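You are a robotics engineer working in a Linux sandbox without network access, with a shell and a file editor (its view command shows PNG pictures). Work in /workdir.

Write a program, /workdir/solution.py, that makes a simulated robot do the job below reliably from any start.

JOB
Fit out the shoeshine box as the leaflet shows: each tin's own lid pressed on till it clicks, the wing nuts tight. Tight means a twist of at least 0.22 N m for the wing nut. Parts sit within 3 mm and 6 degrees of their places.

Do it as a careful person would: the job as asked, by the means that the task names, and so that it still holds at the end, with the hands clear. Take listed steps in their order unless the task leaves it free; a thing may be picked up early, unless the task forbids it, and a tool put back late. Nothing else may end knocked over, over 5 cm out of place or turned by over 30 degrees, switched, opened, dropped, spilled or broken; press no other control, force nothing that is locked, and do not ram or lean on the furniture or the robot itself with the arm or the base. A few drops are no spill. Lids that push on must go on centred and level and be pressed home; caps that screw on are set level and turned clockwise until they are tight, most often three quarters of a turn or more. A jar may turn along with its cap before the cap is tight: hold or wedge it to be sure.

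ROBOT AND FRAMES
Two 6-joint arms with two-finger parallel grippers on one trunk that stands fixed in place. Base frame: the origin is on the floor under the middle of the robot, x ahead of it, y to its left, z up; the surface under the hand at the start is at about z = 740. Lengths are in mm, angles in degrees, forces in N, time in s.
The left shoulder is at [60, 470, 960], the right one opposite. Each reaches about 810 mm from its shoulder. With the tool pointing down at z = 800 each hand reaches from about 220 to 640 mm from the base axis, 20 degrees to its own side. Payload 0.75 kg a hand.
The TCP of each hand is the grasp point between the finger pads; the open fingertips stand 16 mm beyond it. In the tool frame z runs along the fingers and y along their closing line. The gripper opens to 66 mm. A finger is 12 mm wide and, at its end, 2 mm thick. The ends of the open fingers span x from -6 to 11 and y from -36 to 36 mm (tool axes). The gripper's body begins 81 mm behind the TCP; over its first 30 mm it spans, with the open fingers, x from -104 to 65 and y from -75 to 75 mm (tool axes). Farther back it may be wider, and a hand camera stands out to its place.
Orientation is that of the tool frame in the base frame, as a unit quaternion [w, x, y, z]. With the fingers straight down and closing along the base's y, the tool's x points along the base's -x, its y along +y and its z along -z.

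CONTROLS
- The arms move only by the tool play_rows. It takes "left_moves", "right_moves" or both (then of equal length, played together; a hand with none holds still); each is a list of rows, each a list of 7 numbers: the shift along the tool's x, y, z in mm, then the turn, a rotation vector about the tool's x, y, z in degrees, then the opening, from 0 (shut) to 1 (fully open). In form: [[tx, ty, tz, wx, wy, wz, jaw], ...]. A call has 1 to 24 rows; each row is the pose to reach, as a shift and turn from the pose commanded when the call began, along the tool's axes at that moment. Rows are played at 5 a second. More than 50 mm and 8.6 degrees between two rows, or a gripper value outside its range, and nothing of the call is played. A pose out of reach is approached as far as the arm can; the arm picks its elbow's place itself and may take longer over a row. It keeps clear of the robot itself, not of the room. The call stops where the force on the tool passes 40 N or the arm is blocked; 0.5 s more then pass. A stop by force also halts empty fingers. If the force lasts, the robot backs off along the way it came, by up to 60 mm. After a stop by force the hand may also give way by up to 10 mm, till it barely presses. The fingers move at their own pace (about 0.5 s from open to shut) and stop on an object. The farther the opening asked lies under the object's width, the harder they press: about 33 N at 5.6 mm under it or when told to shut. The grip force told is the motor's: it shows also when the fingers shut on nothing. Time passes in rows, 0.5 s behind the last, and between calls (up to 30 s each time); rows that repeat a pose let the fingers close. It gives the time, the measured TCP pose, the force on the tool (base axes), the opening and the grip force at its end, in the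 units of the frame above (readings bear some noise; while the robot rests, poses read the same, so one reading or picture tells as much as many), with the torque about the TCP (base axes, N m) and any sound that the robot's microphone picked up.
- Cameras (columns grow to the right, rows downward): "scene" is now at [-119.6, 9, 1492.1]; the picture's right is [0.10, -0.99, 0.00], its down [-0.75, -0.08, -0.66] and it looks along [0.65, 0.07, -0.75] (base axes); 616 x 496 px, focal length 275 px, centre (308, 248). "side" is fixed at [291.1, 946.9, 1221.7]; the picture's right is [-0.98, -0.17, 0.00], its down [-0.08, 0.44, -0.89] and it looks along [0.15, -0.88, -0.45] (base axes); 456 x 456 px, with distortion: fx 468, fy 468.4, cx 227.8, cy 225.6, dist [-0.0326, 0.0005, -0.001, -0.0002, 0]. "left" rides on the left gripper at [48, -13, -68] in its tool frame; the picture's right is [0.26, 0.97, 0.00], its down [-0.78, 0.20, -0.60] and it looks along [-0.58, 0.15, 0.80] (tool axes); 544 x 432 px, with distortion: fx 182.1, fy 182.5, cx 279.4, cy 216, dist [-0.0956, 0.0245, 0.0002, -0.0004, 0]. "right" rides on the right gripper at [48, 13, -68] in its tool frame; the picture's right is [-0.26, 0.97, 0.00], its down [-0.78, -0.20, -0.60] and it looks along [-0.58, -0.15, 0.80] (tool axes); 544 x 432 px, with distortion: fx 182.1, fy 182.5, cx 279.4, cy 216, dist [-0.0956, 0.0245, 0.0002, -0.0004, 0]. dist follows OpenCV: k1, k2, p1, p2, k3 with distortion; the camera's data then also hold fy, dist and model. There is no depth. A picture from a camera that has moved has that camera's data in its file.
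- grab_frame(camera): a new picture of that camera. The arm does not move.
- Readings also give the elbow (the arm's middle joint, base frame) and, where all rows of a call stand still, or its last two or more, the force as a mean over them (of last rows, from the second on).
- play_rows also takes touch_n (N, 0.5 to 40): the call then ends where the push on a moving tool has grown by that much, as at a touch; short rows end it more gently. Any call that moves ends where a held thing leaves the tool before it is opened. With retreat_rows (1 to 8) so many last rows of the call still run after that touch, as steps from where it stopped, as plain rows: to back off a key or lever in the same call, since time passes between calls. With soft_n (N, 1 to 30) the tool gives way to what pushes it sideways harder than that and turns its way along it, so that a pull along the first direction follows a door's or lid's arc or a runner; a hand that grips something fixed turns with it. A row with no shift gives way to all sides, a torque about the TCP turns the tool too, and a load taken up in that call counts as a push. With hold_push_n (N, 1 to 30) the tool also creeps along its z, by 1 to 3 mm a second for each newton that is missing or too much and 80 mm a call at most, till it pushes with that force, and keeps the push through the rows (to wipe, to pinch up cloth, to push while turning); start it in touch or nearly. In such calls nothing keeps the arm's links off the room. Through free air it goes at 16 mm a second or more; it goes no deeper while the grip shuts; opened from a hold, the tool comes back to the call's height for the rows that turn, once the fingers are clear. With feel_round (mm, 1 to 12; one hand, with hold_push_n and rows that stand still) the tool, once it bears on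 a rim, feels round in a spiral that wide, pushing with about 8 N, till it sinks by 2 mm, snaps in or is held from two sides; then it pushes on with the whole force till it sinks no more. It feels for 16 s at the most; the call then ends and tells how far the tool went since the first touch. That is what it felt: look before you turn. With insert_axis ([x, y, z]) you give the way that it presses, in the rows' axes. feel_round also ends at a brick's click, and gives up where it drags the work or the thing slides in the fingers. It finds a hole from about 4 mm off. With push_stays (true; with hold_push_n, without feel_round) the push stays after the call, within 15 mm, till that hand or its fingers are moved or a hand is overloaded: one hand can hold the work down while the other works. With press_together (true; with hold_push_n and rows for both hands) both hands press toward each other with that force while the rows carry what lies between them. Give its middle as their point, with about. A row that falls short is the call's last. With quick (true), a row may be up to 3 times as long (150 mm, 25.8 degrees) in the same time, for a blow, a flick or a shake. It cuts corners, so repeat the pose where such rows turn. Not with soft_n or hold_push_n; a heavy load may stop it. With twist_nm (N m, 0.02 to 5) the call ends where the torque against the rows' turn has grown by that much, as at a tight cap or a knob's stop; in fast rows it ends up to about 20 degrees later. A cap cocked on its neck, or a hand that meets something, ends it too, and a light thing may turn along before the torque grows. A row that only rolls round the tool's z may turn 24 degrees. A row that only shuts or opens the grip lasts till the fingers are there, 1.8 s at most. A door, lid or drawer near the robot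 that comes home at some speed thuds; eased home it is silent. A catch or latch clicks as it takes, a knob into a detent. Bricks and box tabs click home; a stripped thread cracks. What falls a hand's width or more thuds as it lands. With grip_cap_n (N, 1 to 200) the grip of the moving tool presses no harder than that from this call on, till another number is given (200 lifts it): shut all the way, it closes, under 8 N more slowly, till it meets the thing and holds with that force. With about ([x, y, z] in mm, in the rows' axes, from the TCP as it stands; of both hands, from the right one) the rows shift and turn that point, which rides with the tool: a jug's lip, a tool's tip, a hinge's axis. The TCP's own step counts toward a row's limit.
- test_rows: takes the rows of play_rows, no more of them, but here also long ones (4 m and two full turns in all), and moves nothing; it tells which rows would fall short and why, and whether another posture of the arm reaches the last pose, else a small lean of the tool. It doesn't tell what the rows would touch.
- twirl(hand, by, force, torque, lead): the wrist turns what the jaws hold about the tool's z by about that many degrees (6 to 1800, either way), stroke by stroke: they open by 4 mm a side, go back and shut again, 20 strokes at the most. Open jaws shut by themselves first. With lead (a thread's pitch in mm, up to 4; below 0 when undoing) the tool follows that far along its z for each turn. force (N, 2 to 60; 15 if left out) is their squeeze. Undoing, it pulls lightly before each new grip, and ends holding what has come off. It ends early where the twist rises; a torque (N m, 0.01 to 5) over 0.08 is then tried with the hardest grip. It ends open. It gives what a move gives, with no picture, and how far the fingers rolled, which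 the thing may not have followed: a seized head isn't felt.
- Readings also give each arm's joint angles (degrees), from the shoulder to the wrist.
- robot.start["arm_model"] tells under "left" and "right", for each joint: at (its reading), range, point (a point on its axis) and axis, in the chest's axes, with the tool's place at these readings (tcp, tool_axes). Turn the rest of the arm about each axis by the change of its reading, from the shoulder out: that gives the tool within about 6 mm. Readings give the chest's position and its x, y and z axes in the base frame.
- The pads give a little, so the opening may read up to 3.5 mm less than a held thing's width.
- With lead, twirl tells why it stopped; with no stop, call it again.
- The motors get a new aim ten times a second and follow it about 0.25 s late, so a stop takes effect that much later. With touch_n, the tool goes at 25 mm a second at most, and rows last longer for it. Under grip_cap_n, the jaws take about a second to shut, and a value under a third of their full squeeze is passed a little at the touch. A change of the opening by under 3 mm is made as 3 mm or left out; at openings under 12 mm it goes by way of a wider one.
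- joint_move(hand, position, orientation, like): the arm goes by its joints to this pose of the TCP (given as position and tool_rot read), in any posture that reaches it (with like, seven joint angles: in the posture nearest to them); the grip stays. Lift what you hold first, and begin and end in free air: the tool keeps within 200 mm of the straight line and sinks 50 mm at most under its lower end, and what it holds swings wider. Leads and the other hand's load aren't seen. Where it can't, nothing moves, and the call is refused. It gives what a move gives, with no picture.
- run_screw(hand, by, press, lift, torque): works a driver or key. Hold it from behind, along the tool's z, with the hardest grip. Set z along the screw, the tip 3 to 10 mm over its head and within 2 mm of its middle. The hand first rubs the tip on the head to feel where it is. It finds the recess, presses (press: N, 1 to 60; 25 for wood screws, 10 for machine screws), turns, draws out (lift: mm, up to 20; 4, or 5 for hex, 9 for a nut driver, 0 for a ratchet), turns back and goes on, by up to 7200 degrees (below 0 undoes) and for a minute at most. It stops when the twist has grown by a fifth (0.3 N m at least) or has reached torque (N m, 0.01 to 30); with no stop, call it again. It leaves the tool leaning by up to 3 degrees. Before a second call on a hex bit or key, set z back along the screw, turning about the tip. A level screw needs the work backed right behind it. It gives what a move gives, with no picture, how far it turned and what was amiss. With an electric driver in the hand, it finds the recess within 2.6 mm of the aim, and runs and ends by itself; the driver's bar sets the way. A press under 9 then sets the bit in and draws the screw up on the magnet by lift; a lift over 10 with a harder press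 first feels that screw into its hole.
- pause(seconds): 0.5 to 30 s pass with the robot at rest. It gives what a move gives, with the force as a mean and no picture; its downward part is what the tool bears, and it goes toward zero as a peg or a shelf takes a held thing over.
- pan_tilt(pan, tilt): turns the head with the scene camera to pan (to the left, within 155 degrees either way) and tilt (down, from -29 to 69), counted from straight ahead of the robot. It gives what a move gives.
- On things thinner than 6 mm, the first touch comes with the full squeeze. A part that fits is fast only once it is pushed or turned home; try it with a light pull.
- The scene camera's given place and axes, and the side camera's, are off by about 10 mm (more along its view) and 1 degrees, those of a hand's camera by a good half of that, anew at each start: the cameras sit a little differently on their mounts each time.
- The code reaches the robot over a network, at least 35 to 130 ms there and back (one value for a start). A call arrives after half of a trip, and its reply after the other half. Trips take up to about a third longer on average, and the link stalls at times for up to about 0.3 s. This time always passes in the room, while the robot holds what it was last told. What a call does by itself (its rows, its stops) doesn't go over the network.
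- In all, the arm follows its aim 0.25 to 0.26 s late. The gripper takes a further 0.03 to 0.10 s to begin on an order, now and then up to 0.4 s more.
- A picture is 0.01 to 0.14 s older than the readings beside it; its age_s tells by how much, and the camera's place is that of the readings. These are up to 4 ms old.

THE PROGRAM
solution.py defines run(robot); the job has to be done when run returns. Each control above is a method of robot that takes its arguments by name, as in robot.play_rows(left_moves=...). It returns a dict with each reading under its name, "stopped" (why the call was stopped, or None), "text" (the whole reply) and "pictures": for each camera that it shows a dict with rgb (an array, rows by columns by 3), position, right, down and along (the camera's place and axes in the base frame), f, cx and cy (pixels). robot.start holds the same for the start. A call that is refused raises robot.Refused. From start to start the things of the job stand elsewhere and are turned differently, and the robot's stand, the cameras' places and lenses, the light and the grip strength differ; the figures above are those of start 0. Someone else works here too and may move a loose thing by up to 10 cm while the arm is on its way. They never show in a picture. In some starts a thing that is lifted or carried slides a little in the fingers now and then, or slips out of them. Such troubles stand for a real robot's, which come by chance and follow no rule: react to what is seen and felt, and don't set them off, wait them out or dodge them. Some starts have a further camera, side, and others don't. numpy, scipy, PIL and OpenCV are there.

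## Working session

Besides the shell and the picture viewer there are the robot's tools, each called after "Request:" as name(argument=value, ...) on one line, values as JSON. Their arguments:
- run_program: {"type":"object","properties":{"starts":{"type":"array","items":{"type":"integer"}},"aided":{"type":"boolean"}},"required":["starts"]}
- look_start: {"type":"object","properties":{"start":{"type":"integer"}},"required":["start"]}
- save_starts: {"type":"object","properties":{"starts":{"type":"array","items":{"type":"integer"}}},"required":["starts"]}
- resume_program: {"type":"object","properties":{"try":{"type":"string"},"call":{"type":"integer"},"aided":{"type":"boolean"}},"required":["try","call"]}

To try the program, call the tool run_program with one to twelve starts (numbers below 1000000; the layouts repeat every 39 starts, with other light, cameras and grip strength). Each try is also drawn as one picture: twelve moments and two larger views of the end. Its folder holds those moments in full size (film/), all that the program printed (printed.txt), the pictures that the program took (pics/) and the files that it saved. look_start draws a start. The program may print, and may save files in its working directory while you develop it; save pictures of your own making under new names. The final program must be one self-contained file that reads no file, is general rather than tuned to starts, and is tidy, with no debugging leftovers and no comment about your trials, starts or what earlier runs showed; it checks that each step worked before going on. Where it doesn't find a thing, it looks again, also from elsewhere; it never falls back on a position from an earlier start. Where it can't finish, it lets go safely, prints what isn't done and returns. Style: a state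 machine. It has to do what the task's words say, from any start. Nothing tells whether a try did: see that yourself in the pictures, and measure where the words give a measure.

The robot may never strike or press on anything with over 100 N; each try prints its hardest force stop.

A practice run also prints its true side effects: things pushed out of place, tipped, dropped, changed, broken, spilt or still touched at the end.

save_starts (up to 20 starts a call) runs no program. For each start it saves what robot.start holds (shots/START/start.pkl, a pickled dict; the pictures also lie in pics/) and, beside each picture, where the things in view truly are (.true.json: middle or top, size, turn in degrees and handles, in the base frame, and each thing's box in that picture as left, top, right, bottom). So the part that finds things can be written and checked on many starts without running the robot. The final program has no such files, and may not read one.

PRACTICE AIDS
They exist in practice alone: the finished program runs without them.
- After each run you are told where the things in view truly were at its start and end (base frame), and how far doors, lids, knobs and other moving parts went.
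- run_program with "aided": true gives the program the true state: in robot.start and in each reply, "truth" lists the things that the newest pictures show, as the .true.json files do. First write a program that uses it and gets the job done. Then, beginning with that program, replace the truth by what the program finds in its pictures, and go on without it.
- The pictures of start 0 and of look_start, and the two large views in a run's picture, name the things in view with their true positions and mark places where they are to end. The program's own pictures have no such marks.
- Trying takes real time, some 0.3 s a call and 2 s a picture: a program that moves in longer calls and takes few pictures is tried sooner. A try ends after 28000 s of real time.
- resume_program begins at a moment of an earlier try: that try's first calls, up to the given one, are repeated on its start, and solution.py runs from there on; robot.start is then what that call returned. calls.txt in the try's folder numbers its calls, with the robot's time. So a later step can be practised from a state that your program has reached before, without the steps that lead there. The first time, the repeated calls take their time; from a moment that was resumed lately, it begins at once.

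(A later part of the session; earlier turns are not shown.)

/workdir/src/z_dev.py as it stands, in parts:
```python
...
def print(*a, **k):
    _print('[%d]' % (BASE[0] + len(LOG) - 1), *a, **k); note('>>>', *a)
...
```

```bash
cd /workdir && cat src/i_hands.py | head -290
```

```text
# ---------------------------------------------------------------- what the hands do

PARK = {hand: pose((250, -side * 520, 1080), DOWN) for hand, side in SIDE.items()}
ENTRY = {"long": 32, "short": 35, "tin": 7, "lid": 8, "bottle": 7, "dauber": 7, "bar": 28, "nut": 12, "pad": 12}
FEEL_PUSH = {"tin": 4, "bottle": 4, "bar": 6, "nut": 3, "pad": 6}
PECKS = [(0, 0)] * 3 + [(r * math.cos(2.4 * k), r * math.sin(2.4 * k)) for k, r in enumerate(np.linspace(0.6, 1.6, 10))]
LID_TOP, PRESS_FORCES, DRAG_FORCE = 10.4, (8, 16, 24, 30, 36), 5.0
SEATED, PERCHED = (0.8, 0.8, 0.3, 0.3, 0.3, 0.3), (10, 10, 8, 3, 3, 3)
ASKEW = {"long": (1, 0.5, 3, 0.3, 2, 0.2), "short": (1, 0.5, 3, 0.3, 4, 0.3), "bar": (1, 1, 4, 3, 2, 0.5), "pad": (3, 3, 3, 4, 4, 2)}
THIN_KINDS = DIVIDERS + ("nut",)
SURE_MERITS = (1.12, 1.02, 0.96, 0.92, 0.88, 0.85)
THREAD_START, TIGHT, STEADY_FORCE = 6.0, 0.4, 12.0


class Hands:
    """The moves of the job. Each checks that it worked and raises Trouble if it did not."""

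    def __init__(self, cell, planner, finder, layout):
        self.cell, self.planner, self.finder, self.layout = cell, planner, finder, layout
        self.box, self.bar, self.helper = cell.first("box"), cell.first("bar"), None

    def park(self, but=None):
        self.helper = None
        for arm in sorted(self.cell.arms.values(), key=lambda arm: -arm.T[2, 3]):
            if arm is not but and not arm.held and norm(unstep(inv(PARK[arm.hand]) @ arm.read)) > 40:
                self.planner.travel(arm, arm.tool_at(joints_for(arm.hand, PARK[arm.hand])))

    def retreat(self, arm, height=45):
        """Draw a hand up and away from whatever it touches. A held thing that sticks fast is put back and left there."""
        start, thing = arm.T, arm.held
        ways = (lifted(start, height), lifted(start, height / 2), start @ pose((0, 0, -height)))
        path = next(filter(None, (arm.line(T, 8) for T in ways)), None)
        if path:
            with contextlib.suppress(Trouble):
                arm.follow(path, free=not thing)
            if thing and norm((arm.tool_at(path[-1]) - arm.T)[:3, 3]) > 12:
                arm.go(start, 5, free=False)
                thing.lose()
                arm.grip(arm.grasp.loose)
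                self.retreat(arm, height)

    @staticmethod
    def holds(arm):
        return max(arm.grasp.width - 4, 1.2) < arm.width < arm.grasp.width + 2.5

    def check_hold(self, arm):
        if not self.holds(arm):
            raise Trouble(f"the {arm.hand} hand has no proper hold")

    def clasp(self, plan, thing):
        """Shut the fingers on a thing; if they hold it, it goes along with them from now on."""
        arm = plan.arm
        arm.grasp, local = plan.grasp, inv(arm.T) @ thing.T @ plan.pick.twin
        closing = plan.grasp.width + (vec(8, 4, 0, -4) if thing.fallen else vec(0))
        arm.grip(*closing[closing > 12], SHUT)
        if self.holds(arm):
            thing.put(arm, local, 1, 1, 1.5, 2, 2, 1.5)
            thing.seated = False

    def near(self, thing):
        """The large things that help to place a hand near a thing."""
        return [t for t in (self.box, self.bar) if t is not thing and t.known and not isinstance(t.parent, Arm)
                and norm((t.T - thing.T)[:3, 3]) < 330]

    def watch(self, arm, thing):
        """Look at a thing at the box, with the other hand too if it helps; the box has to show where it is expected."""
        things = [self.box] + [self.bar] * (self.bar.seated and thing is not self.bar) + [thing]
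        if not any([self.box in self.cell.look(eye, *things)[1] for eye in (arm, self.helper) if eye]):
            if self.helper or not arm.held:
                raise Trouble("the box is not where it was")
            self.call_helper(arm, thing)
            self.watch(arm, thing)

    def call_helper(self, arm, thing):
        """Bring the idle hand to where it sees the held thing's foot from another side, and a divider by its face."""
        if not self.helper:
            foot = at(thing.T, (STUD_X * (thing is self.bar) * SIDE[arm.hand] * np.sign(thing.T[1, 0]), 0, 0))
            eyes = [at(arm.T, arm.camera.local[:3, 3])]
            if thing.kind in DIVIDERS:
                foot, eyes = thing.middle, [thing.middle + thing.T[:3, :3] @ ry(angle) @ EZ for angle in range(-90, 91, 20)]
            helper, T = self.planner.vantage(foot, eyes)
            self.planner.travel(helper, T, FULL_OPENING)
            self.helper = helper

    @staticmethod
    def above(thing, hold, height):
        """The tool's pose over a grasp, with its fingertips so high above the thing."""
        tool = thing.T @ hold
        return lifted(tool, at(thing.T, thing.shape.points)[:, 2].max() - at(tool, PINCH)[2] + height)

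    def approach(self, plan, thing):
        """Bring the open hand over a thing and look at it. Tells whether the plan's grasp still fits."""
        arm, hold, expected = plan.arm, plan.pick.twin @ plan.grasp.tool, thing.T
        self.planner.travel(arm, self.above(thing, hold, 28), plan.grasp.wide)
        view, shown = self.cell.look(arm, *self.near(thing), thing)
        if thing not in shown and not thing.parent and not self.finder.confirm(thing, view):
            raise Trouble(f"the {thing.name} is not where it was")
        if thing.kind in DIVIDERS and thing.fallen:
            self.finder.turn_over(thing, [view])
        q, obstacles = arm.joints(thing.T @ hold), self.planner.obstacles(arm, [thing])
        return (norm((thing.T - expected)[:3, 3]) < 20 and q is not None
                and self.planner.clearance(arm, q, plan.grasp.wide, obstacles, 1) > 0)

    def pick(self, plan, thing):
        arm, hold = plan.arm, plan.pick.twin @ plan.grasp.tool
        arm.go(self.above(thing, hold, 9), 10)
        self.cell.look(arm, thing)
        arm.settle(self.above(thing, hold, 8), 2.0)
        if thing.fallen and thing.kind in THIN_KINDS:
            arm.go(raised(thing.T @ hold, 6), 5)
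            arm.settle(raised(thing.T @ hold, 6), 0.8)
            arm.go(raised(thing.T @ hold, -2.5), 1.5, free=False)
        else:
            arm.go(thing.T @ hold, 7)
            arm.settle(thing.T @ hold, 1.5)
        lift = ENTRY[thing.kind] + 15 if thing.parent else 30
        self.clasp(plan, thing)
        self.check_hold(arm)
        arm.go(raised(arm.T, lift), 5)
        self.check_hold(arm)
        self.cell.look(arm, thing)

    def hand_over(self, plan, thing):
        """Let the other hand take the held thing over in the air."""
        giver, taker = thing.parent, plan.arm

        def tool(back):
            return thing.T @ plan.pick.twin @ plan.grasp.tool @ pose((0, 0, -back))

        self.park(but=giver)
        self.planner.travel(giver, plan.goal.T @ inv(thing.local))
        self.planner.travel(taker, tool(55), plan.grasp.wide)
        for back in (35, 20, 0):
            self.check_hold(giver)
            if not (self.cell.look(giver, thing)[1] + self.cell.look(taker, thing)[1]):
                raise Trouble(f"the {thing.name} does not show in the hand")
            taker.go(tool(back), 5)
        taker.settle(tool(0), 1.2)
        self.clasp(plan, thing)
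        idle = self.cell.other(thing.parent)
        idle.grip(min(FULL_OPENING, idle.grasp.width + 10))
        idle.go(idle.T @ pose((0, 0, -55)), 5)
        self.park(but=thing.parent)
        self.check_hold(taker)
        self.cell.look(taker, thing)

    def stance_for(self, plan, thing):
        """The stance at a plan's goal for the thing as it now lies in the hand."""
        grasp = plan.grasp._replace(tool=inv(thing.local))
        return self.planner.placing(plan.arm, thing, grasp, plan.goal, 40.0) or plan.place

    def let_go(self, plan, thing, parent):
        """Unload the arm, open the fingers as far as there is room, and draw them up."""
        arm, grasp = plan.arm, plan.grasp
        self.park(but=arm)
        obstacles = self.planner.obstacles(arm)
        openings = np.linspace(grasp.wide, grasp.loose, 5)
        arm.grip(SHUT)
        thing.hand_to(parent, 0.5, 0.5, 1, 1, 1, 0.5)
        arm.grip(next((o for o in openings if self.planner.clearance(arm, arm.q, o, obstacles, 2) > 1.5), grasp.loose))
        self.retreat(arm, 45)

    def set_down(self, plan, thing):
        """Stand the held thing on the table or on the bar."""
        arm = plan.arm
        place = plan.goal.T @ self.stance_for(plan, thing).twin
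        self.planner.travel(arm, raised(place, 30) @ inv(thing.local))
        self.check_hold(arm)
        self.cell.look(arm, *self.near(thing), thing)
        arm.go(raised(place, 6) @ inv(thing.local), 6)
        self.cell.look(arm, thing)
        arm.go(raised(place, -1.5) @ inv(thing.local), 2, free=False)
        self.check_hold(arm)
        self.let_go(plan, thing, None)
        thing.put(None, flat(*thing.T[:2, 3], place[2, 3], yaw_of(thing.T)), self.finder.doubt(thing))
        self.cell.look(arm, thing)

    def lay_down(self, arm):
        """Get rid of a held thing that can't be stood up: on a free spot if there is one, else where it is."""
        thing, tool = arm.held, self.planner.bedding(arm)
        if tool is not None:
            with contextlib.suppress(Trouble):
                self.planner.travel(arm, raised(tool, 30))
                self.cell.look(arm, *self.near(thing), thing)
                arm.go(raised(tool, 6), 6)
                arm.go(raised(tool, -1), 2, free=False)
                arm.grip(SHUT)
        thing.lose()
        arm.grip(arm.grasp.wide)
        self.retreat(arm, 80)

    def hover(self, plan, thing, seat):
        """Bring the held thing just over its seat in the box, looking at both as it comes nearer."""
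        arm, entry = plan.arm, ENTRY[thing.kind]

        def aim(height, swing=0):
            return self.box.T @ raised(seat, height) @ flat(0, 0, 0, swing) @ inv(thing.local)

        def room(swing):
            q = arm.joints(aim(entry + 24, swing))
            return -99 if q is None else self.planner.clearance(arm, q, arm.width, self.planner.obstacles(arm), 9, thing) - strain(q)

        swing = max((20, -20, 15, -15, 25, -25), key=room) if thing.kind == "long" else 0
        self.planner.travel(arm, aim(max(entry + 24, 45), swing))
        for height, swing in [(entry + 14, swing)] * bool(swing) + [(entry + 12, 0), (entry + 4, 0)]:
            self.check_hold(arm)
            self.watch(arm, thing)
            arm.go(aim(height, swing), 5)

    def height(self, thing, seat):
        return (inv(self.box.T @ seat) @ thing.T)[2, 3]

    def sink(self, plan, thing, seat, floor):
        """Lower the held thing into its seat down to floor: straight if it goes, else feeling or pecking for it."""
        arm, entry = plan.arm, ENTRY[thing.kind]
        for count, peck in enumerate(PECKS[:4] if thing.kind in FEEL_PUSH else PECKS):
            def aim(height):
                return self.box.T @ shifted(seat, (*peck, height)) @ inv(thing.local)
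            if count or thing.kind == "dauber":
                with contextlib.suppress(Trouble):
                    self.call_helper(arm, thing)
            self.watch(arm, thing)
            if floor > entry - 3:
                return arm.poise(aim(floor), thing.local[:3, 3])
            arm.settle(aim(entry + 2.5))
            for stop in sorted({max(floor, entry - 4.5), floor}, reverse=True):
                arm.go(aim(stop), 1.5 if stop > entry - 8 else 3, free=False)
                if self.height(thing, seat) > stop + 2.5:
                    break
            if self.height(thing, seat) > floor + 2.5 and thing.kind in FEEL_PUSH:
                arm.follow([arm.q] * 2, hold_push_n=FEEL_PUSH[thing.kind], feel_round=3, insert_axis=(-arm.T[2, :3]).tolist())
            self.check_hold(arm)
            self.watch(arm, thing)
            if self.height(thing, seat) < floor + 3:
                return None
            arm.go(raised(arm.T, entry + 4 - self.height(thing, seat)), 3)
        raise Trouble(f"the {thing.name} does not go in")

    def sway_down(self, arm, divider, start, depth, across, along):
        """Lower the held divider from the pose start, while it sways along its slots and each of its ends across."""
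        path = []
        for k in range(round(4 * depth)):
            one, other = across * math.sin(k / 1.9), across * math.cos(k / 1.9)
            sway = flat(along * math.sin(k / 1.3), (one + other) / 2, -k / 4, math.degrees((one - other) / 2 / divider.shape.high[0]))
            path.append(arm.joints(start @ sway @ inv(divider.local)))
        if any(q is None for q in path):
            raise Trouble(f"the {arm.hand} arm can't reach there")
        arm.follow(path, free=False)
        self.check_hold(arm)
        self.watch(arm, divider)

    def slot_in(self, arm, divider, seat):
        """Get both ends of a divider into their slots, then a short one's notch over the long one, and push it home."""
        entry = ENTRY[divider.kind]
        with contextlib.suppress(Trouble):
            self.call_helper(arm, divider)
        for sway in (1.2, 1.8, 2.2):
            self.watch(arm, divider)
            arm.settle(self.box.T @ raised(seat, entry + 3) @ inv(divider.local), 0.7)
            self.watch(arm, divider)
            self.sway_down(arm, divider, self.box.T @ raised(seat, entry + 1), entry - 23, sway, 0.7 * sway)
            ends = at(inv(self.box.T) @ divider.T, corners(vec(-1, 1) * divider.shape.high[0], [0], [0]))
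            if ends[:, 2].max() < WALL_Z - 1.5:
                break
            arm.go(raised(arm.T, entry + 8 - self.height(divider, seat)), 3)
        else:
            raise Trouble(f"the {divider.name} does not go in")
        for sway in (0.8, 1.6):
            if divider.kind == "short" and self.height(divider, seat) > 15:
                arm.go(raised(arm.T, 21 - self.height(divider, seat)), 2, free=False)
                self.sway_down(arm, divider, divider.T, 11, 0, sway)
        arm.go(raised(arm.T, -1.5 - self.height(divider, seat)), 2, free=False)
        self.watch(arm, divider)
        if self.height(divider, seat) > 15:
            raise Trouble(f"the {divider.name} does not go home")

    def insert(self, plan, thing):
        stance = self.stance_for(plan, thing)
        seat = plan.goal.local @ stance.twin
        self.hover(plan, thing, seat)
        if thing.kind in DIVIDERS:
            self.slot_in(plan.arm, thing, seat)
        else:
            self.sink(plan, thing, seat, stance.drop)
        self.let_go(plan, thing, self.box)
        thing.put(self.box, seat, *SEATED)

    def look_at(self, point, views):
```

```bash
cd /workdir && cat src/i_hands.py | tail -n +291; cat exp/dbg.py exp/full.py exp/rs.py
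```

```text
        """One more view of a point, from another side than these."""
        arm, T = self.planner.vantage(point, [view.frame().T[:3, 3] for view in views])
        self.park(but=arm)
        self.planner.travel(arm, T, FULL_OPENING)
        return self.cell.look(arm, *[t for t in (self.box, self.bar) if t.known and (t is self.box or t.seated)])

    def trace(self, thing):
        """Find a thing that has slipped or been moved: look round its last place, from ever more sides till it is sure."""
        last, thing.last = thing.last[:3, 3], None
        self.park()
        views, point, guesses = [self.cell.picture()], np.r_[last[:2], TABLE_Z + 20], []
        for sure in (9,) * (thing.kind in DISCS) + SURE_MERITS:
            views.append(self.look_at(point, views[1:])[0])
            merit, T, doubt = self.finder.locate(thing, views, last, len(views) > 2, guesses[-3:])
            if merit > 0.8:
                guesses.append((0.2, T, doubt))
            looked, point = point, at(T, thing.shape.middle) if merit > 0.7 else np.r_[last[:2] + RANDOM.normal(0, 50, 2), TABLE_Z + 20]
            if merit > sure and norm(point - looked) < (10 if doubt is PROPPED else 100):
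                thing.put(None, T, *doubt)
                self.finder.follow_up(views[::-1], [thing])
                if thing.kind in DISCS or thing.kind in DIVIDERS and thing.fallen:
                    self.finder.turn_over(thing, views)
                return self.finder.look_round(thing, views)
        self.finder.ghosts.append(last)
        raise Trouble(f"the {thing.name} is not to be seen")

    def verify(self, thing, seat):
        """Measure how a thing has come to lie in the box; from more sides, unless it plainly is in its seat."""
        thing.put(self.box, seat, *SEATED)
        top = at(thing.T, EZ * thing.shape.high[2])
        arm = next((arm for arm in self.cell.arms.values() if norm(arm.T[:3, 3] - top) < 130), None)
        view, shown = self.cell.look(arm, self.box) if arm else self.look_at(top, [])
        if self.box not in shown:
            raise Trouble("the box is not where it was")
        views, doubt = [view], ASKEW.get(thing.kind, (4, 4, 2, 7, 7, 0))
        while True:
            seated = self.finder.rate(thing, self.box, seat, SEATED, views)[0]
            askew, local = self.finder.rate(thing, self.box, raised(seat, 3), doubt, views)
            askew -= (0.11 if len(views) == 1 else 0.05) + 0.25 * ((inv(seat) @ local)[2, 3] < -0.7)
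            if seated > max(askew, 0.85) and len(views) > (thing.kind == "tin") or len(views) == 3:
                break
            views.append(self.look_at(top, views)[0])
        if max(seated, askew) < 0.62:
            thing.lose()
            raise Trouble(f"the {thing.name} is not in its place")
        thing.put(self.box, seat if seated > askew else local, *SEATED)
        self.finder.follow_up(views, [thing])
        if thing.kind in DISCS and len(views) == 3:
            self.finder.turn_over(thing, views)
            if thing.fallen:
                raise Trouble(f"the {thing.name} is upside down")

    def alight(self, arm, tool, ground):
        """Bring the shut fingertips down to a pose on or beside a thing, looking at that thing on the way."""
        tool, obstacles = inv(ground.T) @ tool, self.planner.obstacles(arm)
        rooms = {height: self.planner.clearance(arm, q, SHUT, obstacles, 10) for height in (40, 60, 80)
                 if (q := arm.joints(raised(ground.T @ tool, height))) is not None}
        self.planner.travel(arm, raised(ground.T @ tool, max(rooms, key=rooms.get, default=40)), SHUT)
        for height in (30, 10):
            self.cell.look(arm, ground)
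            arm.go(raised(ground.T @ tool, height), 7)
        arm.settle(raised(ground.T @ tool, 8), 1.2)
        arm.go(ground.T @ tool, 2, free=False)

    def touch(self, thing, point, busy=None):
        """Set the shut fingertips of the free hand that gets there best on a point of a thing. Gives that arm."""
        touched = [thing] + [t for t in self.cell.things if t.kind == "tin"]
        stances = [(stance, arm) for arm in self.cell.arms.values()
                   if arm is not busy and (stance := self.planner.poke(arm, point, self.planner.obstacles(arm, touched)))]
        if not stances:
            raise Trouble(f"no fingertip gets at the {thing.name}")
        stance, arm = min(stances, key=lambda pair: pair[0].cost)
        if not busy:
            self.park(but=arm)
        self.alight(arm, stance.tool, thing.parent or thing)
        return arm

    def press(self, lid):
        """Press a lid straight down, harder and harder, till it clicks."""
        arm, known = self.touch(lid, at(lid.T, EZ * LID_TOP)), len(self.cell.sounds)
        touch = arm.q
        for force in PRESS_FORCES:
            stopped = arm.follow([arm.bearing(touch, -EZ * share * force) for share in (0.85, 1, 1)], free=False)["stopped"]
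            if stopped or self.cell.sounds[known:]:
                break
        if not stopped:
            arm.follow([arm.bearing(touch, -EZ * share * force) for share in (0.6, 0.2)], free=False)
        self.retreat(arm)

    def drag(self, thing, way, ahead):
        """Draw a thing along way with a fingertip that bears on its top, so far ahead of its middle."""
        arm = self.touch(thing, thing.summit(unit(way) * ahead))
        path = [arm.q] * 2 + (arm.line(shifted(arm.T, way + 3 * unit(way)), 1.5) or [])
        arm.follow([arm.bearing(q, -EZ * DRAG_FORCE) for q in path], free=False)
        self.retreat(arm)

    def push(self, thing, ways):
        """Push a thing from the side along the first of some ways for which there is room. Gives that way."""
        self.park()
        way, shove = next(((way, shove) for way in ways if (shove := self.planner.shove(thing, way))), (None, None))
        if not shove:
            raise Trouble(f"no fingertip gets beside the {thing.name}")
        arm, ground = shove.arm, thing.parent or thing
        end = inv(ground.T) @ shifted(shove.tool, shove.stroke)
        self.alight(arm, shove.tool, ground)
        arm.go(ground.T @ end, max(1.5, norm(way) / 16), free=False)
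        arm.go(shifted(ground.T @ end, -5 * unit(shove.stroke)), 3, free=False)
        self.retreat(arm)
        return way

    def start_nut(self, plan, nut):
        """Set the held nut on its stud with the wrist wound back, and turn it under a light push."""
        arm = plan.arm
        seats = [plan.goal.local @ twin for twin in TWINS["tin"]]
        rolls = [(abs(SIDE[arm.hand] * q[5] + 155), k) for k, seat in enumerate(seats)
                 if (q := arm.joints(self.box.T @ seat @ inv(nut.local))) is not None]
        if not rolls:
            raise Trouble("the stud is out of reach")
        seat = seats[min(rolls)[1]]
        self.hover(plan, nut, seat)
        self.sink(plan, nut, seat, THREAD_START)
        self.park(but=arm)
        while SIDE[arm.hand] * arm.q[5] < 100:
            before = arm.q[5]
            reply = arm.roll(65, 6.5, -nut.local[:3, 2], about=nut.local[:3, 3].tolist(), hold_push_n=3, twist_nm=0.3)
            if reply["stopped"] or abs(arm.q[5] - before) < 30:
                break
        self.check_hold(arm)
        height = self.height(nut, seat)
        self.let_go(plan, nut, self.box)
        nut.put(self.box, flat(*seat[:2, 3], seat[2, 3] + height, yaw_of(nut.local)), 0.3, 0.3, 1, 0.5, 0.5, 3)
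        self.watch(arm, nut)

    def straddle(self, arm, nut):
        """The tool's pose with a finger on either side of a nut's hub, between its wings, the wrist wound back."""
        axis = flat(*nut.T[:3, 3], yaw_of(nut.T))
        tools = [axis @ pose((0, 0, 22), rz(yaw) @ DOWN) @ pose((-1, 0, 0)) for yaw in (-20, 160)]
        rolls = [(abs(SIDE[arm.hand] * q[5] + 60), k) for k, T in enumerate(tools) if (q := arm.joints(T)) is not None]
        if not rolls:
            raise Trouble("the stud is out of reach")
        return tools[min(rolls)[1]]

    def screw(self, nut):
        """Run a started nut down by its wings, half a turn a stroke, and tighten it."""
        arm = min(self.cell.arms.values(), key=lambda arm: reach(arm, nut.T[:3, 3]))
        self.planner.travel(arm, raised(self.straddle(arm, nut), 24), 50)
        idle = []
        for _ in range(16):
            self.watch(arm, nut)
            tool = self.straddle(arm, nut)
            turn_back = SIDE[arm.hand] * (arm.joints(tool)[5] - arm.q[5])
            if abs(turn_back) > 20:
                arm.roll(turn_back, 20)
            arm.settle(tool, 0.8)
            arm.grip(20)
            begin = arm.q[5]
            reply = arm.roll(min(215, 160 - SIDE[arm.hand] * begin), 10, twist_nm=0.15)
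            tight = bool(reply["stopped"]) and self.tighten(arm, float(np.median(idle or [0.12])))
            idle += [] if reply["stopped"] else [arm.twist]
            turned = SIDE[arm.hand] * (arm.q[5] - begin)
            nut.local = nut.local @ flat(0, 0, -turned / 430, min(0, 35 - turned))
            nut.loosen(0, 0, 0.3, 0, 0, 8)
            arm.roll(-8, 8)
            arm.grip(50)
            if self.helper:
                self.retreat(self.helper)
                self.park(but=arm)
            if tight:
                self.retreat(arm, 35)
                self.watch(arm, nut)
                return
            arm.roll(8 - turned, 20)
        raise Trouble("the nut does not tighten")

    def tighten(self, arm, idle):
        """Turn on in small steps till the twist is well above that of the wrist alone."""
        twists = [abs(arm.twist) - abs(idle)]
        while len(twists) < 50 and SIDE[arm.hand] * arm.q[5] < 165:
            if np.mean(twists[-2:]) >= TIGHT:
                return True
            if not self.helper and sum(twist > 0.12 for twist in twists) > 15:
                self.steady(arm)
            arm.roll(1.0 if twists[-1] > 0.12 else 2.5, 5)
            twists.append(abs(arm.twist) - abs(idle))
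        return False

    def steady(self, arm):
        """Keep the box from turning along with a nut: the other hand bears on the far end of the bar."""
        helper = self.touch(self.bar, self.bar.summit(self.bar.T[:3, 0] * 105 * SIDE[arm.hand] * np.sign(self.bar.T[1, 0])), arm)
        helper.follow([helper.bearing(helper.q, -EZ * STEADY_FORCE)] * 2, free=False)
        self.helper = helper

    def pinch_stud(self, arm, x, lean):
        def tool(height):
            return raised(self.layout.stud_tool(arm, self.box.T, x, lean), height)
        self.planner.travel(arm, tool(40), 30)
        self.cell.measure(self.cell.picture(arm), self.box, doubts=self.box.doubts + [PERCHED])
        arm.go(tool(22), 8)
        self.cell.look(arm, self.box)
        arm.go(tool(0), 6)
        arm.settle(tool(0), 1.0)
        arm.grasp = STUD_GRASP
        arm.grip(SHUT)
        self.check_hold(arm)

    def haul(self, haul):
        """Take the box by its two studs and set it down at its new place."""
        (near, near_x), (far, far_x) = haul.near, haul.far
        leans = self.layout.stud_leans(near, near_x, haul.pull + self.layout.carry(haul.pull[-1], haul.goal))
        self.pinch_stud(near, near_x, leans[0])
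        if len(haul.pull) > 1:
            near.follow(self.layout.stud_path(near, near_x, haul.pull, leans), free=False)
            self.box.put(None, haul.pull[-1], 4, 6, 3, 1, 1.5, 2)
            self.check_hold(near)
            self.cell.look(None, self.box)
            self.cell.look(near, self.box)
        self.pinch_stud(far, far_x, self.layout.stud_leans(far, far_x, [self.box.T] + self.layout.carry(self.box.T, haul.goal))[0])
        for _ in range(5):
            self.carry((near, far) if near_x > 0 else (far, near), haul.goal)
            if norm((self.box.T - haul.goal)[:3, 3] * vec(0.5, 0.5, 1)) < 8 and abs(wrap(yaw_of(self.box.T) - yaw_of(haul.goal))) < 5:
                break
        self.box.put(None, flat(*self.box.T[:2, 3], TABLE_Z, yaw_of(self.box.T)), 4, 4, FLAT, FLAT, FLAT, 1.5)
        self.cell.play({arm: ([arm.q], 30) for arm in (near, far)}, False)
        for arm in (near, far):
            self.retreat(arm, 40)
            self.cell.look(arm, self.box)

    def carry(self, arms, goal):
        """Take the box toward goal, from where the hands hold it by its studs (that at its +x end first)."""
        def follow_hands():
            ends = np.array([at(arm.T, STUD_HOLD) for arm in arms])
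            x, y, z = ends[0] - ends[1]
            R = rz(math.degrees(math.atan2(y, x))) @ ry(-math.degrees(math.atan2(z, math.hypot(x, y))))
            self.box.put(None, pose(ends.mean(0), R) @ pose(-HOLD_Z * EZ), *PERCHED)
            return math.hypot(x, y, z) / 2

        half = follow_hands()
        poses, moves = [self.box.T] + self.layout.carry(self.box.T, goal), {}
        for arm, x in zip(arms, (half, -half)):
            self.check_hold(arm)
            leans = self.layout.stud_leans(arm, x, poses, [180 - tilt_of(inv(self.box.T) @ arm.T)])
            moves[arm] = self.layout.stud_path(arm, x, poses, leans), SHUT
        self.cell.play(moves, False)
        follow_hands()
def fs(f): return '-' if f is None else '%.2f/%.0f%s'%(f.score,f.amount,'W' if f.doubt[0]>1 else '')
def f1(v): return '('+' '.join('%.1f'%x for x in v)+')'
JOB=[None]
def true_of(job,thing):
    """truth of the thing: relative to box when in it"""
    R=job.cell.robot; c=at(thing.T,thing.shape.middle)
    ts=[t for t in R.last_truth if kind_of(t['name'])==thing.kind and (thing.colour is None or thing.colour in t['name'])]
    if not ts: return ''
    t=min(ts,key=lambda t:norm(vec(*t['centre'])-c)); b=[t for t in R.last_truth if 'box' in t['name']]
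    if b and thing.parent is not None: return 'true in box %s tilt %s'%(f1(at(inv(tpose(b[0])),vec(*t['centre'][:2],t['foot_top_z'][0]))),t['tilt'])
    return 'true %s yaw %s tilt %s'%(t['centre'],t['yaw'],t['tilt'])
_advance=Job.advance
def _adv(self):
    JOB[0]=self; s=self.state; t=time.process_time()
    if s.name in('PLAN','INSERT','VERIFY','MOVE_BOX','RECOVER'): keep(self)
    n=BASE[0]+len(LOG)-1; r=_advance(self); x=''
    if s.name=='PLAN' and r.name=='APPROACH':
        p=self.leg; x='%s at %s -> %s %s cost %.1f lean %.0f drop %s'%(self.thing.name,f1(self.thing.T[:3,3]),p.goal and ('box' if p.goal.parent else f1(p.goal.T[:3,3])),p.arm.hand,p.cost,180-tilt_of(p.grasp.tool),p.place and p.place.drop)
    if r.name=='MOVE_BOX': x='%s %.0f -> %s %.0f pull %d'%(f1(self.box.T[:2,3]),yaw_of(self.box.T),f1(self.haul.goal[:2,3]),yaw_of(self.haul.goal),len(self.haul.pull))
    if s.name=='MOVE_BOX' and self.box.known: x='%s %.1f %s'%(f1(self.box.T[:2,3]),yaw_of(self.box.T),true_of(self,self.box))
    if s.name in('SURVEY','LOOK_OVER','SEARCH'): x='missing %s'%[t.name for t in self.things if not t.known]*any(not t.known for t in self.things)
    if s.name in('VERIFY','SET_DOWN','SCREW','SLIDE') and self.thing.known: x='%s %s'%(f1(self.misfit(self.task)) if self.task.thing and self.task.thing.known else f1(self.thing.T[:3,3]),true_of(self,self.thing))
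    note('== [%d-%d] t%.0f cpu%.0f %s -> %s %s'%(n,BASE[0]+len(LOG)-1,self.cell.robot.clock,time.process_time()-t,s.name,r.name,x))
    return r
Job.advance=_adv
_m2=Cell.measure
FITS=[]
def _m3(self,view,thing,*a,**k):
    f=_m2(self,view,thing,*a,**k); FITS.append((thing,f)); return f
Cell.measure=_m3
_look=Cell.look
def _lk(self,arm,*things):
    if not things: return _look(self,arm)
    del FITS[:]; before=things[-1].local; r=_look(self,arm,*things); th=things[-1]; j=JOB[0]; x=''
    if j and th.parent and j.leg and th is j.thing and j.leg.goal and j.leg.goal.parent:
        o=inv(j.leg.goal.T)@th.T
        if norm(o[:2,3])<20: x='seat %s tilt %.1f'%(f1(o[:3,3]),tilt_of(o))
    say('  look',arm.hand[0] if arm else 'h',' '.join(t.kind+' '+fs(f) for t,f in FITS),'d',f1(unstep(inv(before)@th.local)),x,'w%.1f'%arm.width if arm else '')
    return r
Cell.look=_lk
_ver=Hands.verify
def _vf(self,th,b):
    del RATES[:]
    try: _ver(self,th,b)
    finally: say('  verify',th.kind,' '.join('%.2f'%r for r in RATES),'d',th.known and f1(unstep(inv(b)@th.local)))
RATES=[]
_rate=Finder.rate
def _rt(self,*a):
    r=_rate(self,*a); RATES.append(r[0]); return r
Finder.rate=_rt
Hands.verify=_vf
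_find_all=Finder.find_all
def _fa(self,things,views,near=None):
    miss=[t for t in things if not t.known]; _find_all(self,things,views,near)
    if miss and JOB[0] and JOB[0].state.name!='SURVEY': say('  refind',[(t.name,t.known and f1(t.T[:2,3])) for t in miss])
Finder.find_all=_fa
_tighten=Hands.tighten
def _tg(self,arm,idle):
    t0,q0=arm.twist,arm.q[5]; r=_tighten(self,arm,idle); say('  tighten idle %.2f from %.2f to %.2f in %.0f deg'%(idle,t0,arm.twist,arm.q[5]-q0),r); return r
Hands.tighten=_tg
def upgrade(job):
    job.finder.ghosts=getattr(job.finder,'ghosts',[])
    job.cell.sounds=getattr(job.cell,'sounds',[])
    job.hands.helper=getattr(job.hands,'helper',None)
    job.searches=getattr(job,'searches',0)
    job.handed=getattr(job,'handed',False)
    for a in job.cell.arms.values(): a.grasp=getattr(a,'grasp',job.leg.grasp if job.leg else None)
    for t in job.cell.things: t.last=getattr(t,'last',None)
    for t in job.tasks:
        for k,v in dict(seat=t.goal.local,nudges=0,presses=0,first_sound=0).items():
            if not hasattr(t,k): setattr(t,k,v)
    return job
_locate=Finder.locate
def _lc(self,thing,views,*a):
    t=time.process_time(); r=_locate(self,thing,views,*a); R=self.cell.robot
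    ts=[(q['centre'],q['tilt']) for q in R.last_truth if kind_of(q['name'])==thing.kind and (thing.colour is None or thing.colour in q['name'])]
    say('  locate',thing.name,len(views),'merit %.2f'%r[0],r[1] is not None and '%s tilt %.0f yaw %.0f'%(f1(at(r[1],thing.shape.middle)),tilt_of(r[1]),math.degrees(math.atan2(r[1][1,2],r[1][0,2]))),r[2],'cpu %.0f'%(time.process_time()-t),'true',ts); return r
Finder.locate=_lc
def _wrap(name):
    f=getattr(Job,name)
    def g(self):
        try: return f(self)
        except Trouble: raise
        except Exception: traceback.print_exc(file=sys.stdout); note(traceback.format_exc()); raise
    setattr(Job,name,g)
for _s in State:
    if _s.name!='DONE': _wrap(_s.name.lower())
def main(robot): Job(robot).run()
def main(robot):
    job=upgrade(restore(robot,*RS)); JOB[0]=job
    while job.state is not State.DONE and not STOP(job): job.state=job.advance()
```

```bash
cd /workdir && grep -n '\] \* ' src/[a-y]_*.py; grep -n ') \* (' src/[a-y]_*.py | grep '((\|,) \*'; cat tmp/ed.py; python3 -c "import numpy; print(numpy.__version__)"
```

```text
src/a_geo.py:130:    wrist = elbow + fore[:, 0] * FOREARM
src/a_geo.py:133:    tool = pose(wrist + bent[:, 0] * HAND, bent @ rx(s * q[5]) @ FLANGE)
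src/a_geo.py:152:    w = T[:3, 3] - T[:3, 2] * HAND - SHOULDER[hand]
src/b_vision.py:213:        self.normals = along[:, ::-1] * vec(1, -1) / length[:, None]
src/b_vision.py:214:        self.weights = rows[:, 6] * np.clip(length / 2 - rows[:, 7] / 2, 0, 1)
src/b_vision.py:219:        spots = self.pixels[:, None] + along[:, None] * np.linspace(-1, 1, 4)[:, None]
src/b_vision.py:220:        profile = view.sample(view.tone, spots[:, :, None] + self.normals[:, None, None] * offsets[:, None]).mean(1)
src/b_vision.py:236:        table = (self.strength[:, :, None] * np.exp(-0.5 * ((grid - self.offsets[:, :, None]) / blur) ** 2)).max(1)
src/c_filter.py:10:    A[:3, 3:] = skew(T[:3, 3]) @ T[:3, :3] * math.pi / 180
src/d_skins.py:69:        points, normals = np.einsum("nk,nkd->nd", random.dirichlet([1.3] * 3, len(drawn)), faces[drawn]), normals[drawn]
src/d_skins.py:148:        like = likeness(self.colours[index], paints) + self.burnt[index] * (paints[:, 0] > 0.3)
src/e_cell.py:84:        return [(0.3, 0.3, 0, 0, 0, min(yaw, 0.1)), (6, 6, 0, 0, 0, yaw)] + [(22, 22, 0, 0, 0, 6)] * (self.kind == "box")
src/e_cell.py:303:        aim = self.q + self.slack + vec(0, 0, 0, 0, 0, SIDE[self.hand] * angle)
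src/e_cell.py:314:        return self.follow([self.q] * len(openings), openings, False)
src/e_cell.py:416:        floor = variances([0.08 + norm(at(fit.T, thing.shape.middle)) / 1500] * 3, [0.06] * 3)
src/e_cell.py:429:            self.filter.observe(predict, fit, variances([0.35] * 3, [0.15] * 3))
src/f_plan.py:14:class Grasp(collections.namedtuple("Grasp", "tool width wide loose cost", defaults=[SHUT] * 4)):
src/f_plan.py:20:    return shifted(tool, height * unit(EZ - tool[:3, 1] * tool[2, 1]))
src/f_plan.py:199:                    found += [(grasp.cost + (place.cost if place else 15) - gap / 2, grasp, twin)] * (gap > 5)
src/f_plan.py:208:            level = Rotation.align_vectors((-EZ, SIDE[taker.hand] * EY), [unit(axis) for axis in axes])[0].as_matrix()
src/g_find.py:84:                    places += [T] * all(norm((T - place)[:2, 3]) > 30 for place in places)
src/g_find.py:168:            skin, heights = skin_of(thing.kind, thing.colour, rest), np.r_[LEDGES, [near[2]] * (rest[0] == 0)]
src/g_find.py:214:                    doubts = thing.doubts + [LEANING] * (thing.kind in DIVIDERS and not thing.fallen)
src/h_layout.py:53:        return {arm: -SIDE[arm.hand] * STUD_X * np.sign(T[1, 0]) for arm in self.arms}
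src/h_layout.py:78:                    blockers += [thing] * (gap < 12 or box_gap(T, at(thing.T, corners((-25, 25), (-27, 27), [0]))) < 31)
src/h_layout.py:118:        inward, heel = start[:3, 0] * np.sign(ends[near]), pose((BOX_HALF[0] * np.sign(ends[far]), 0, 0))
src/h_layout.py:121:                        or at(start, (ends[near], 0, 0))[0] + inward[0] * d < 250)
src/h_layout.py:220:            spots, costs = self.spots(thing, [self.box.T] * self.box.known)
src/i_hands.py:8:PECKS = [(0, 0)] * 3 + [(r * math.cos(2.4 * k), r * math.sin(2.4 * k)) for k, r in enumerate(np.linspace(0.6, 1.6, 10))]
src/i_hands.py:69:        things = [self.box] + [self.bar] * (self.bar.seated and thing is not self.bar) + [thing]
src/i_hands.py:79:            foot = at(thing.T, (STUD_X * (thing is self.bar) * SIDE[arm.hand] * np.sign(thing.T[1, 0]), 0, 0))
src/i_hands.py:207:        for height, swing in [(entry + 14, swing)] * bool(swing) + [(entry + 12, 0), (entry + 4, 0)]:
src/i_hands.py:233:                arm.follow([arm.q] * 2, hold_push_n=FEEL_PUSH[thing.kind], feel_round=3, insert_axis=(-arm.T[2, :3]).tolist())
src/i_hands.py:383:        path = [arm.q] * 2 + (arm.line(shifted(arm.T, way + 3 * unit(way)), 1.5) or [])
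src/i_hands.py:405:        rolls = [(abs(SIDE[arm.hand] * q[5] + 155), k) for k, seat in enumerate(seats)
src/i_hands.py:413:        while SIDE[arm.hand] * arm.q[5] < 100:
src/i_hands.py:428:        rolls = [(abs(SIDE[arm.hand] * q[5] + 60), k) for k, T in enumerate(tools) if (q := arm.joints(T)) is not None]
src/i_hands.py:441:            turn_back = SIDE[arm.hand] * (arm.joints(tool)[5] - arm.q[5])
src/i_hands.py:447:            reply = arm.roll(min(215, 160 - SIDE[arm.hand] * begin), 10, twist_nm=0.15)
src/i_hands.py:450:            turned = SIDE[arm.hand] * (arm.q[5] - begin)
src/i_hands.py:468:        while len(twists) < 50 and SIDE[arm.hand] * arm.q[5] < 165:
src/i_hands.py:479:        helper = self.touch(self.bar, self.bar.summit(self.bar.T[:3, 0] * 105 * SIDE[arm.hand] * np.sign(self.bar.T[1, 0])), arm)
src/i_hands.py:480:        helper.follow([helper.bearing(helper.q, -EZ * STEADY_FORCE)] * 2, free=False)
src/i_hands.py:510:            if norm((self.box.T - haul.goal)[:3, 3] * vec(0.5, 0.5, 1)) < 8 and abs(wrap(yaw_of(self.box.T) - yaw_of(haul.goal))) < 5:
src/j_job.py:8:          *[("short divider", "short", None)] * 2, *[(f"{c}-capped bottle", "bottle", c) for c in ("blue", "red")],
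src/j_job.py:10:          *[("dauber", "dauber", None)] * 2, *[("wing nut", "nut", None)] * 2]
src/j_job.py:98:        self.cell.play({arm: (path + path[-1:] * (length - len(path)), FULL_OPENING) for arm, path in paths.items()})
src/j_job.py:195:        self.leg = self.layout.put_away(thing.parent, [task.goal] * (wanted and task.goal.admits(thing)))
src/j_job.py:214:                self.leg = self.layout.aside(self.thing, [self.box.T, landing.T] + pull[-1:] * (self.thing.kind != "bar"))
src/j_job.py:329:        way, lean = (task.goal.T - thing.T)[:3, 3] * vec(1, 1, 0), thing.T[:3, 2] * vec(1, 1, 0)
src/b_vision.py:179:            p += (eye - p) * ((top - p[:, 2:]) / (eye[2] - p[:, 2:]))
src/b_vision.py:224:        strength[drawn] = np.sqrt(np.maximum(((wide[:, 3:-3] - wide[:, :-6]) * (wide[:, 3:-3] - wide[:, 6:])).sum(2), 0))
src/i_hands.py:302:        for sure in (9,) * (thing.kind in DISCS) + SURE_MERITS:
def sub(path, a, b):
    path='/workdir/src/'+path.replace('.py','')+'.py' if '/' not in path else '/workdir/'+path
    s=open(path).read(); assert s.count(a)>=1, (path,a[:80]); open(path,'w').write(s.replace(a,b,1))
def cut(path, a, b, new):
    """replace from the start of a up to (not including) b"""
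    path='/workdir/src/'+path.replace('.py','')+'.py' if '/' not in path else '/workdir/'+path
    s=open(path).read(); i=s.index(a); j=s.index(b,i+1) if b else len(s); open(path,'w').write(s[:i]+new+s[j:])
2.3.5
```

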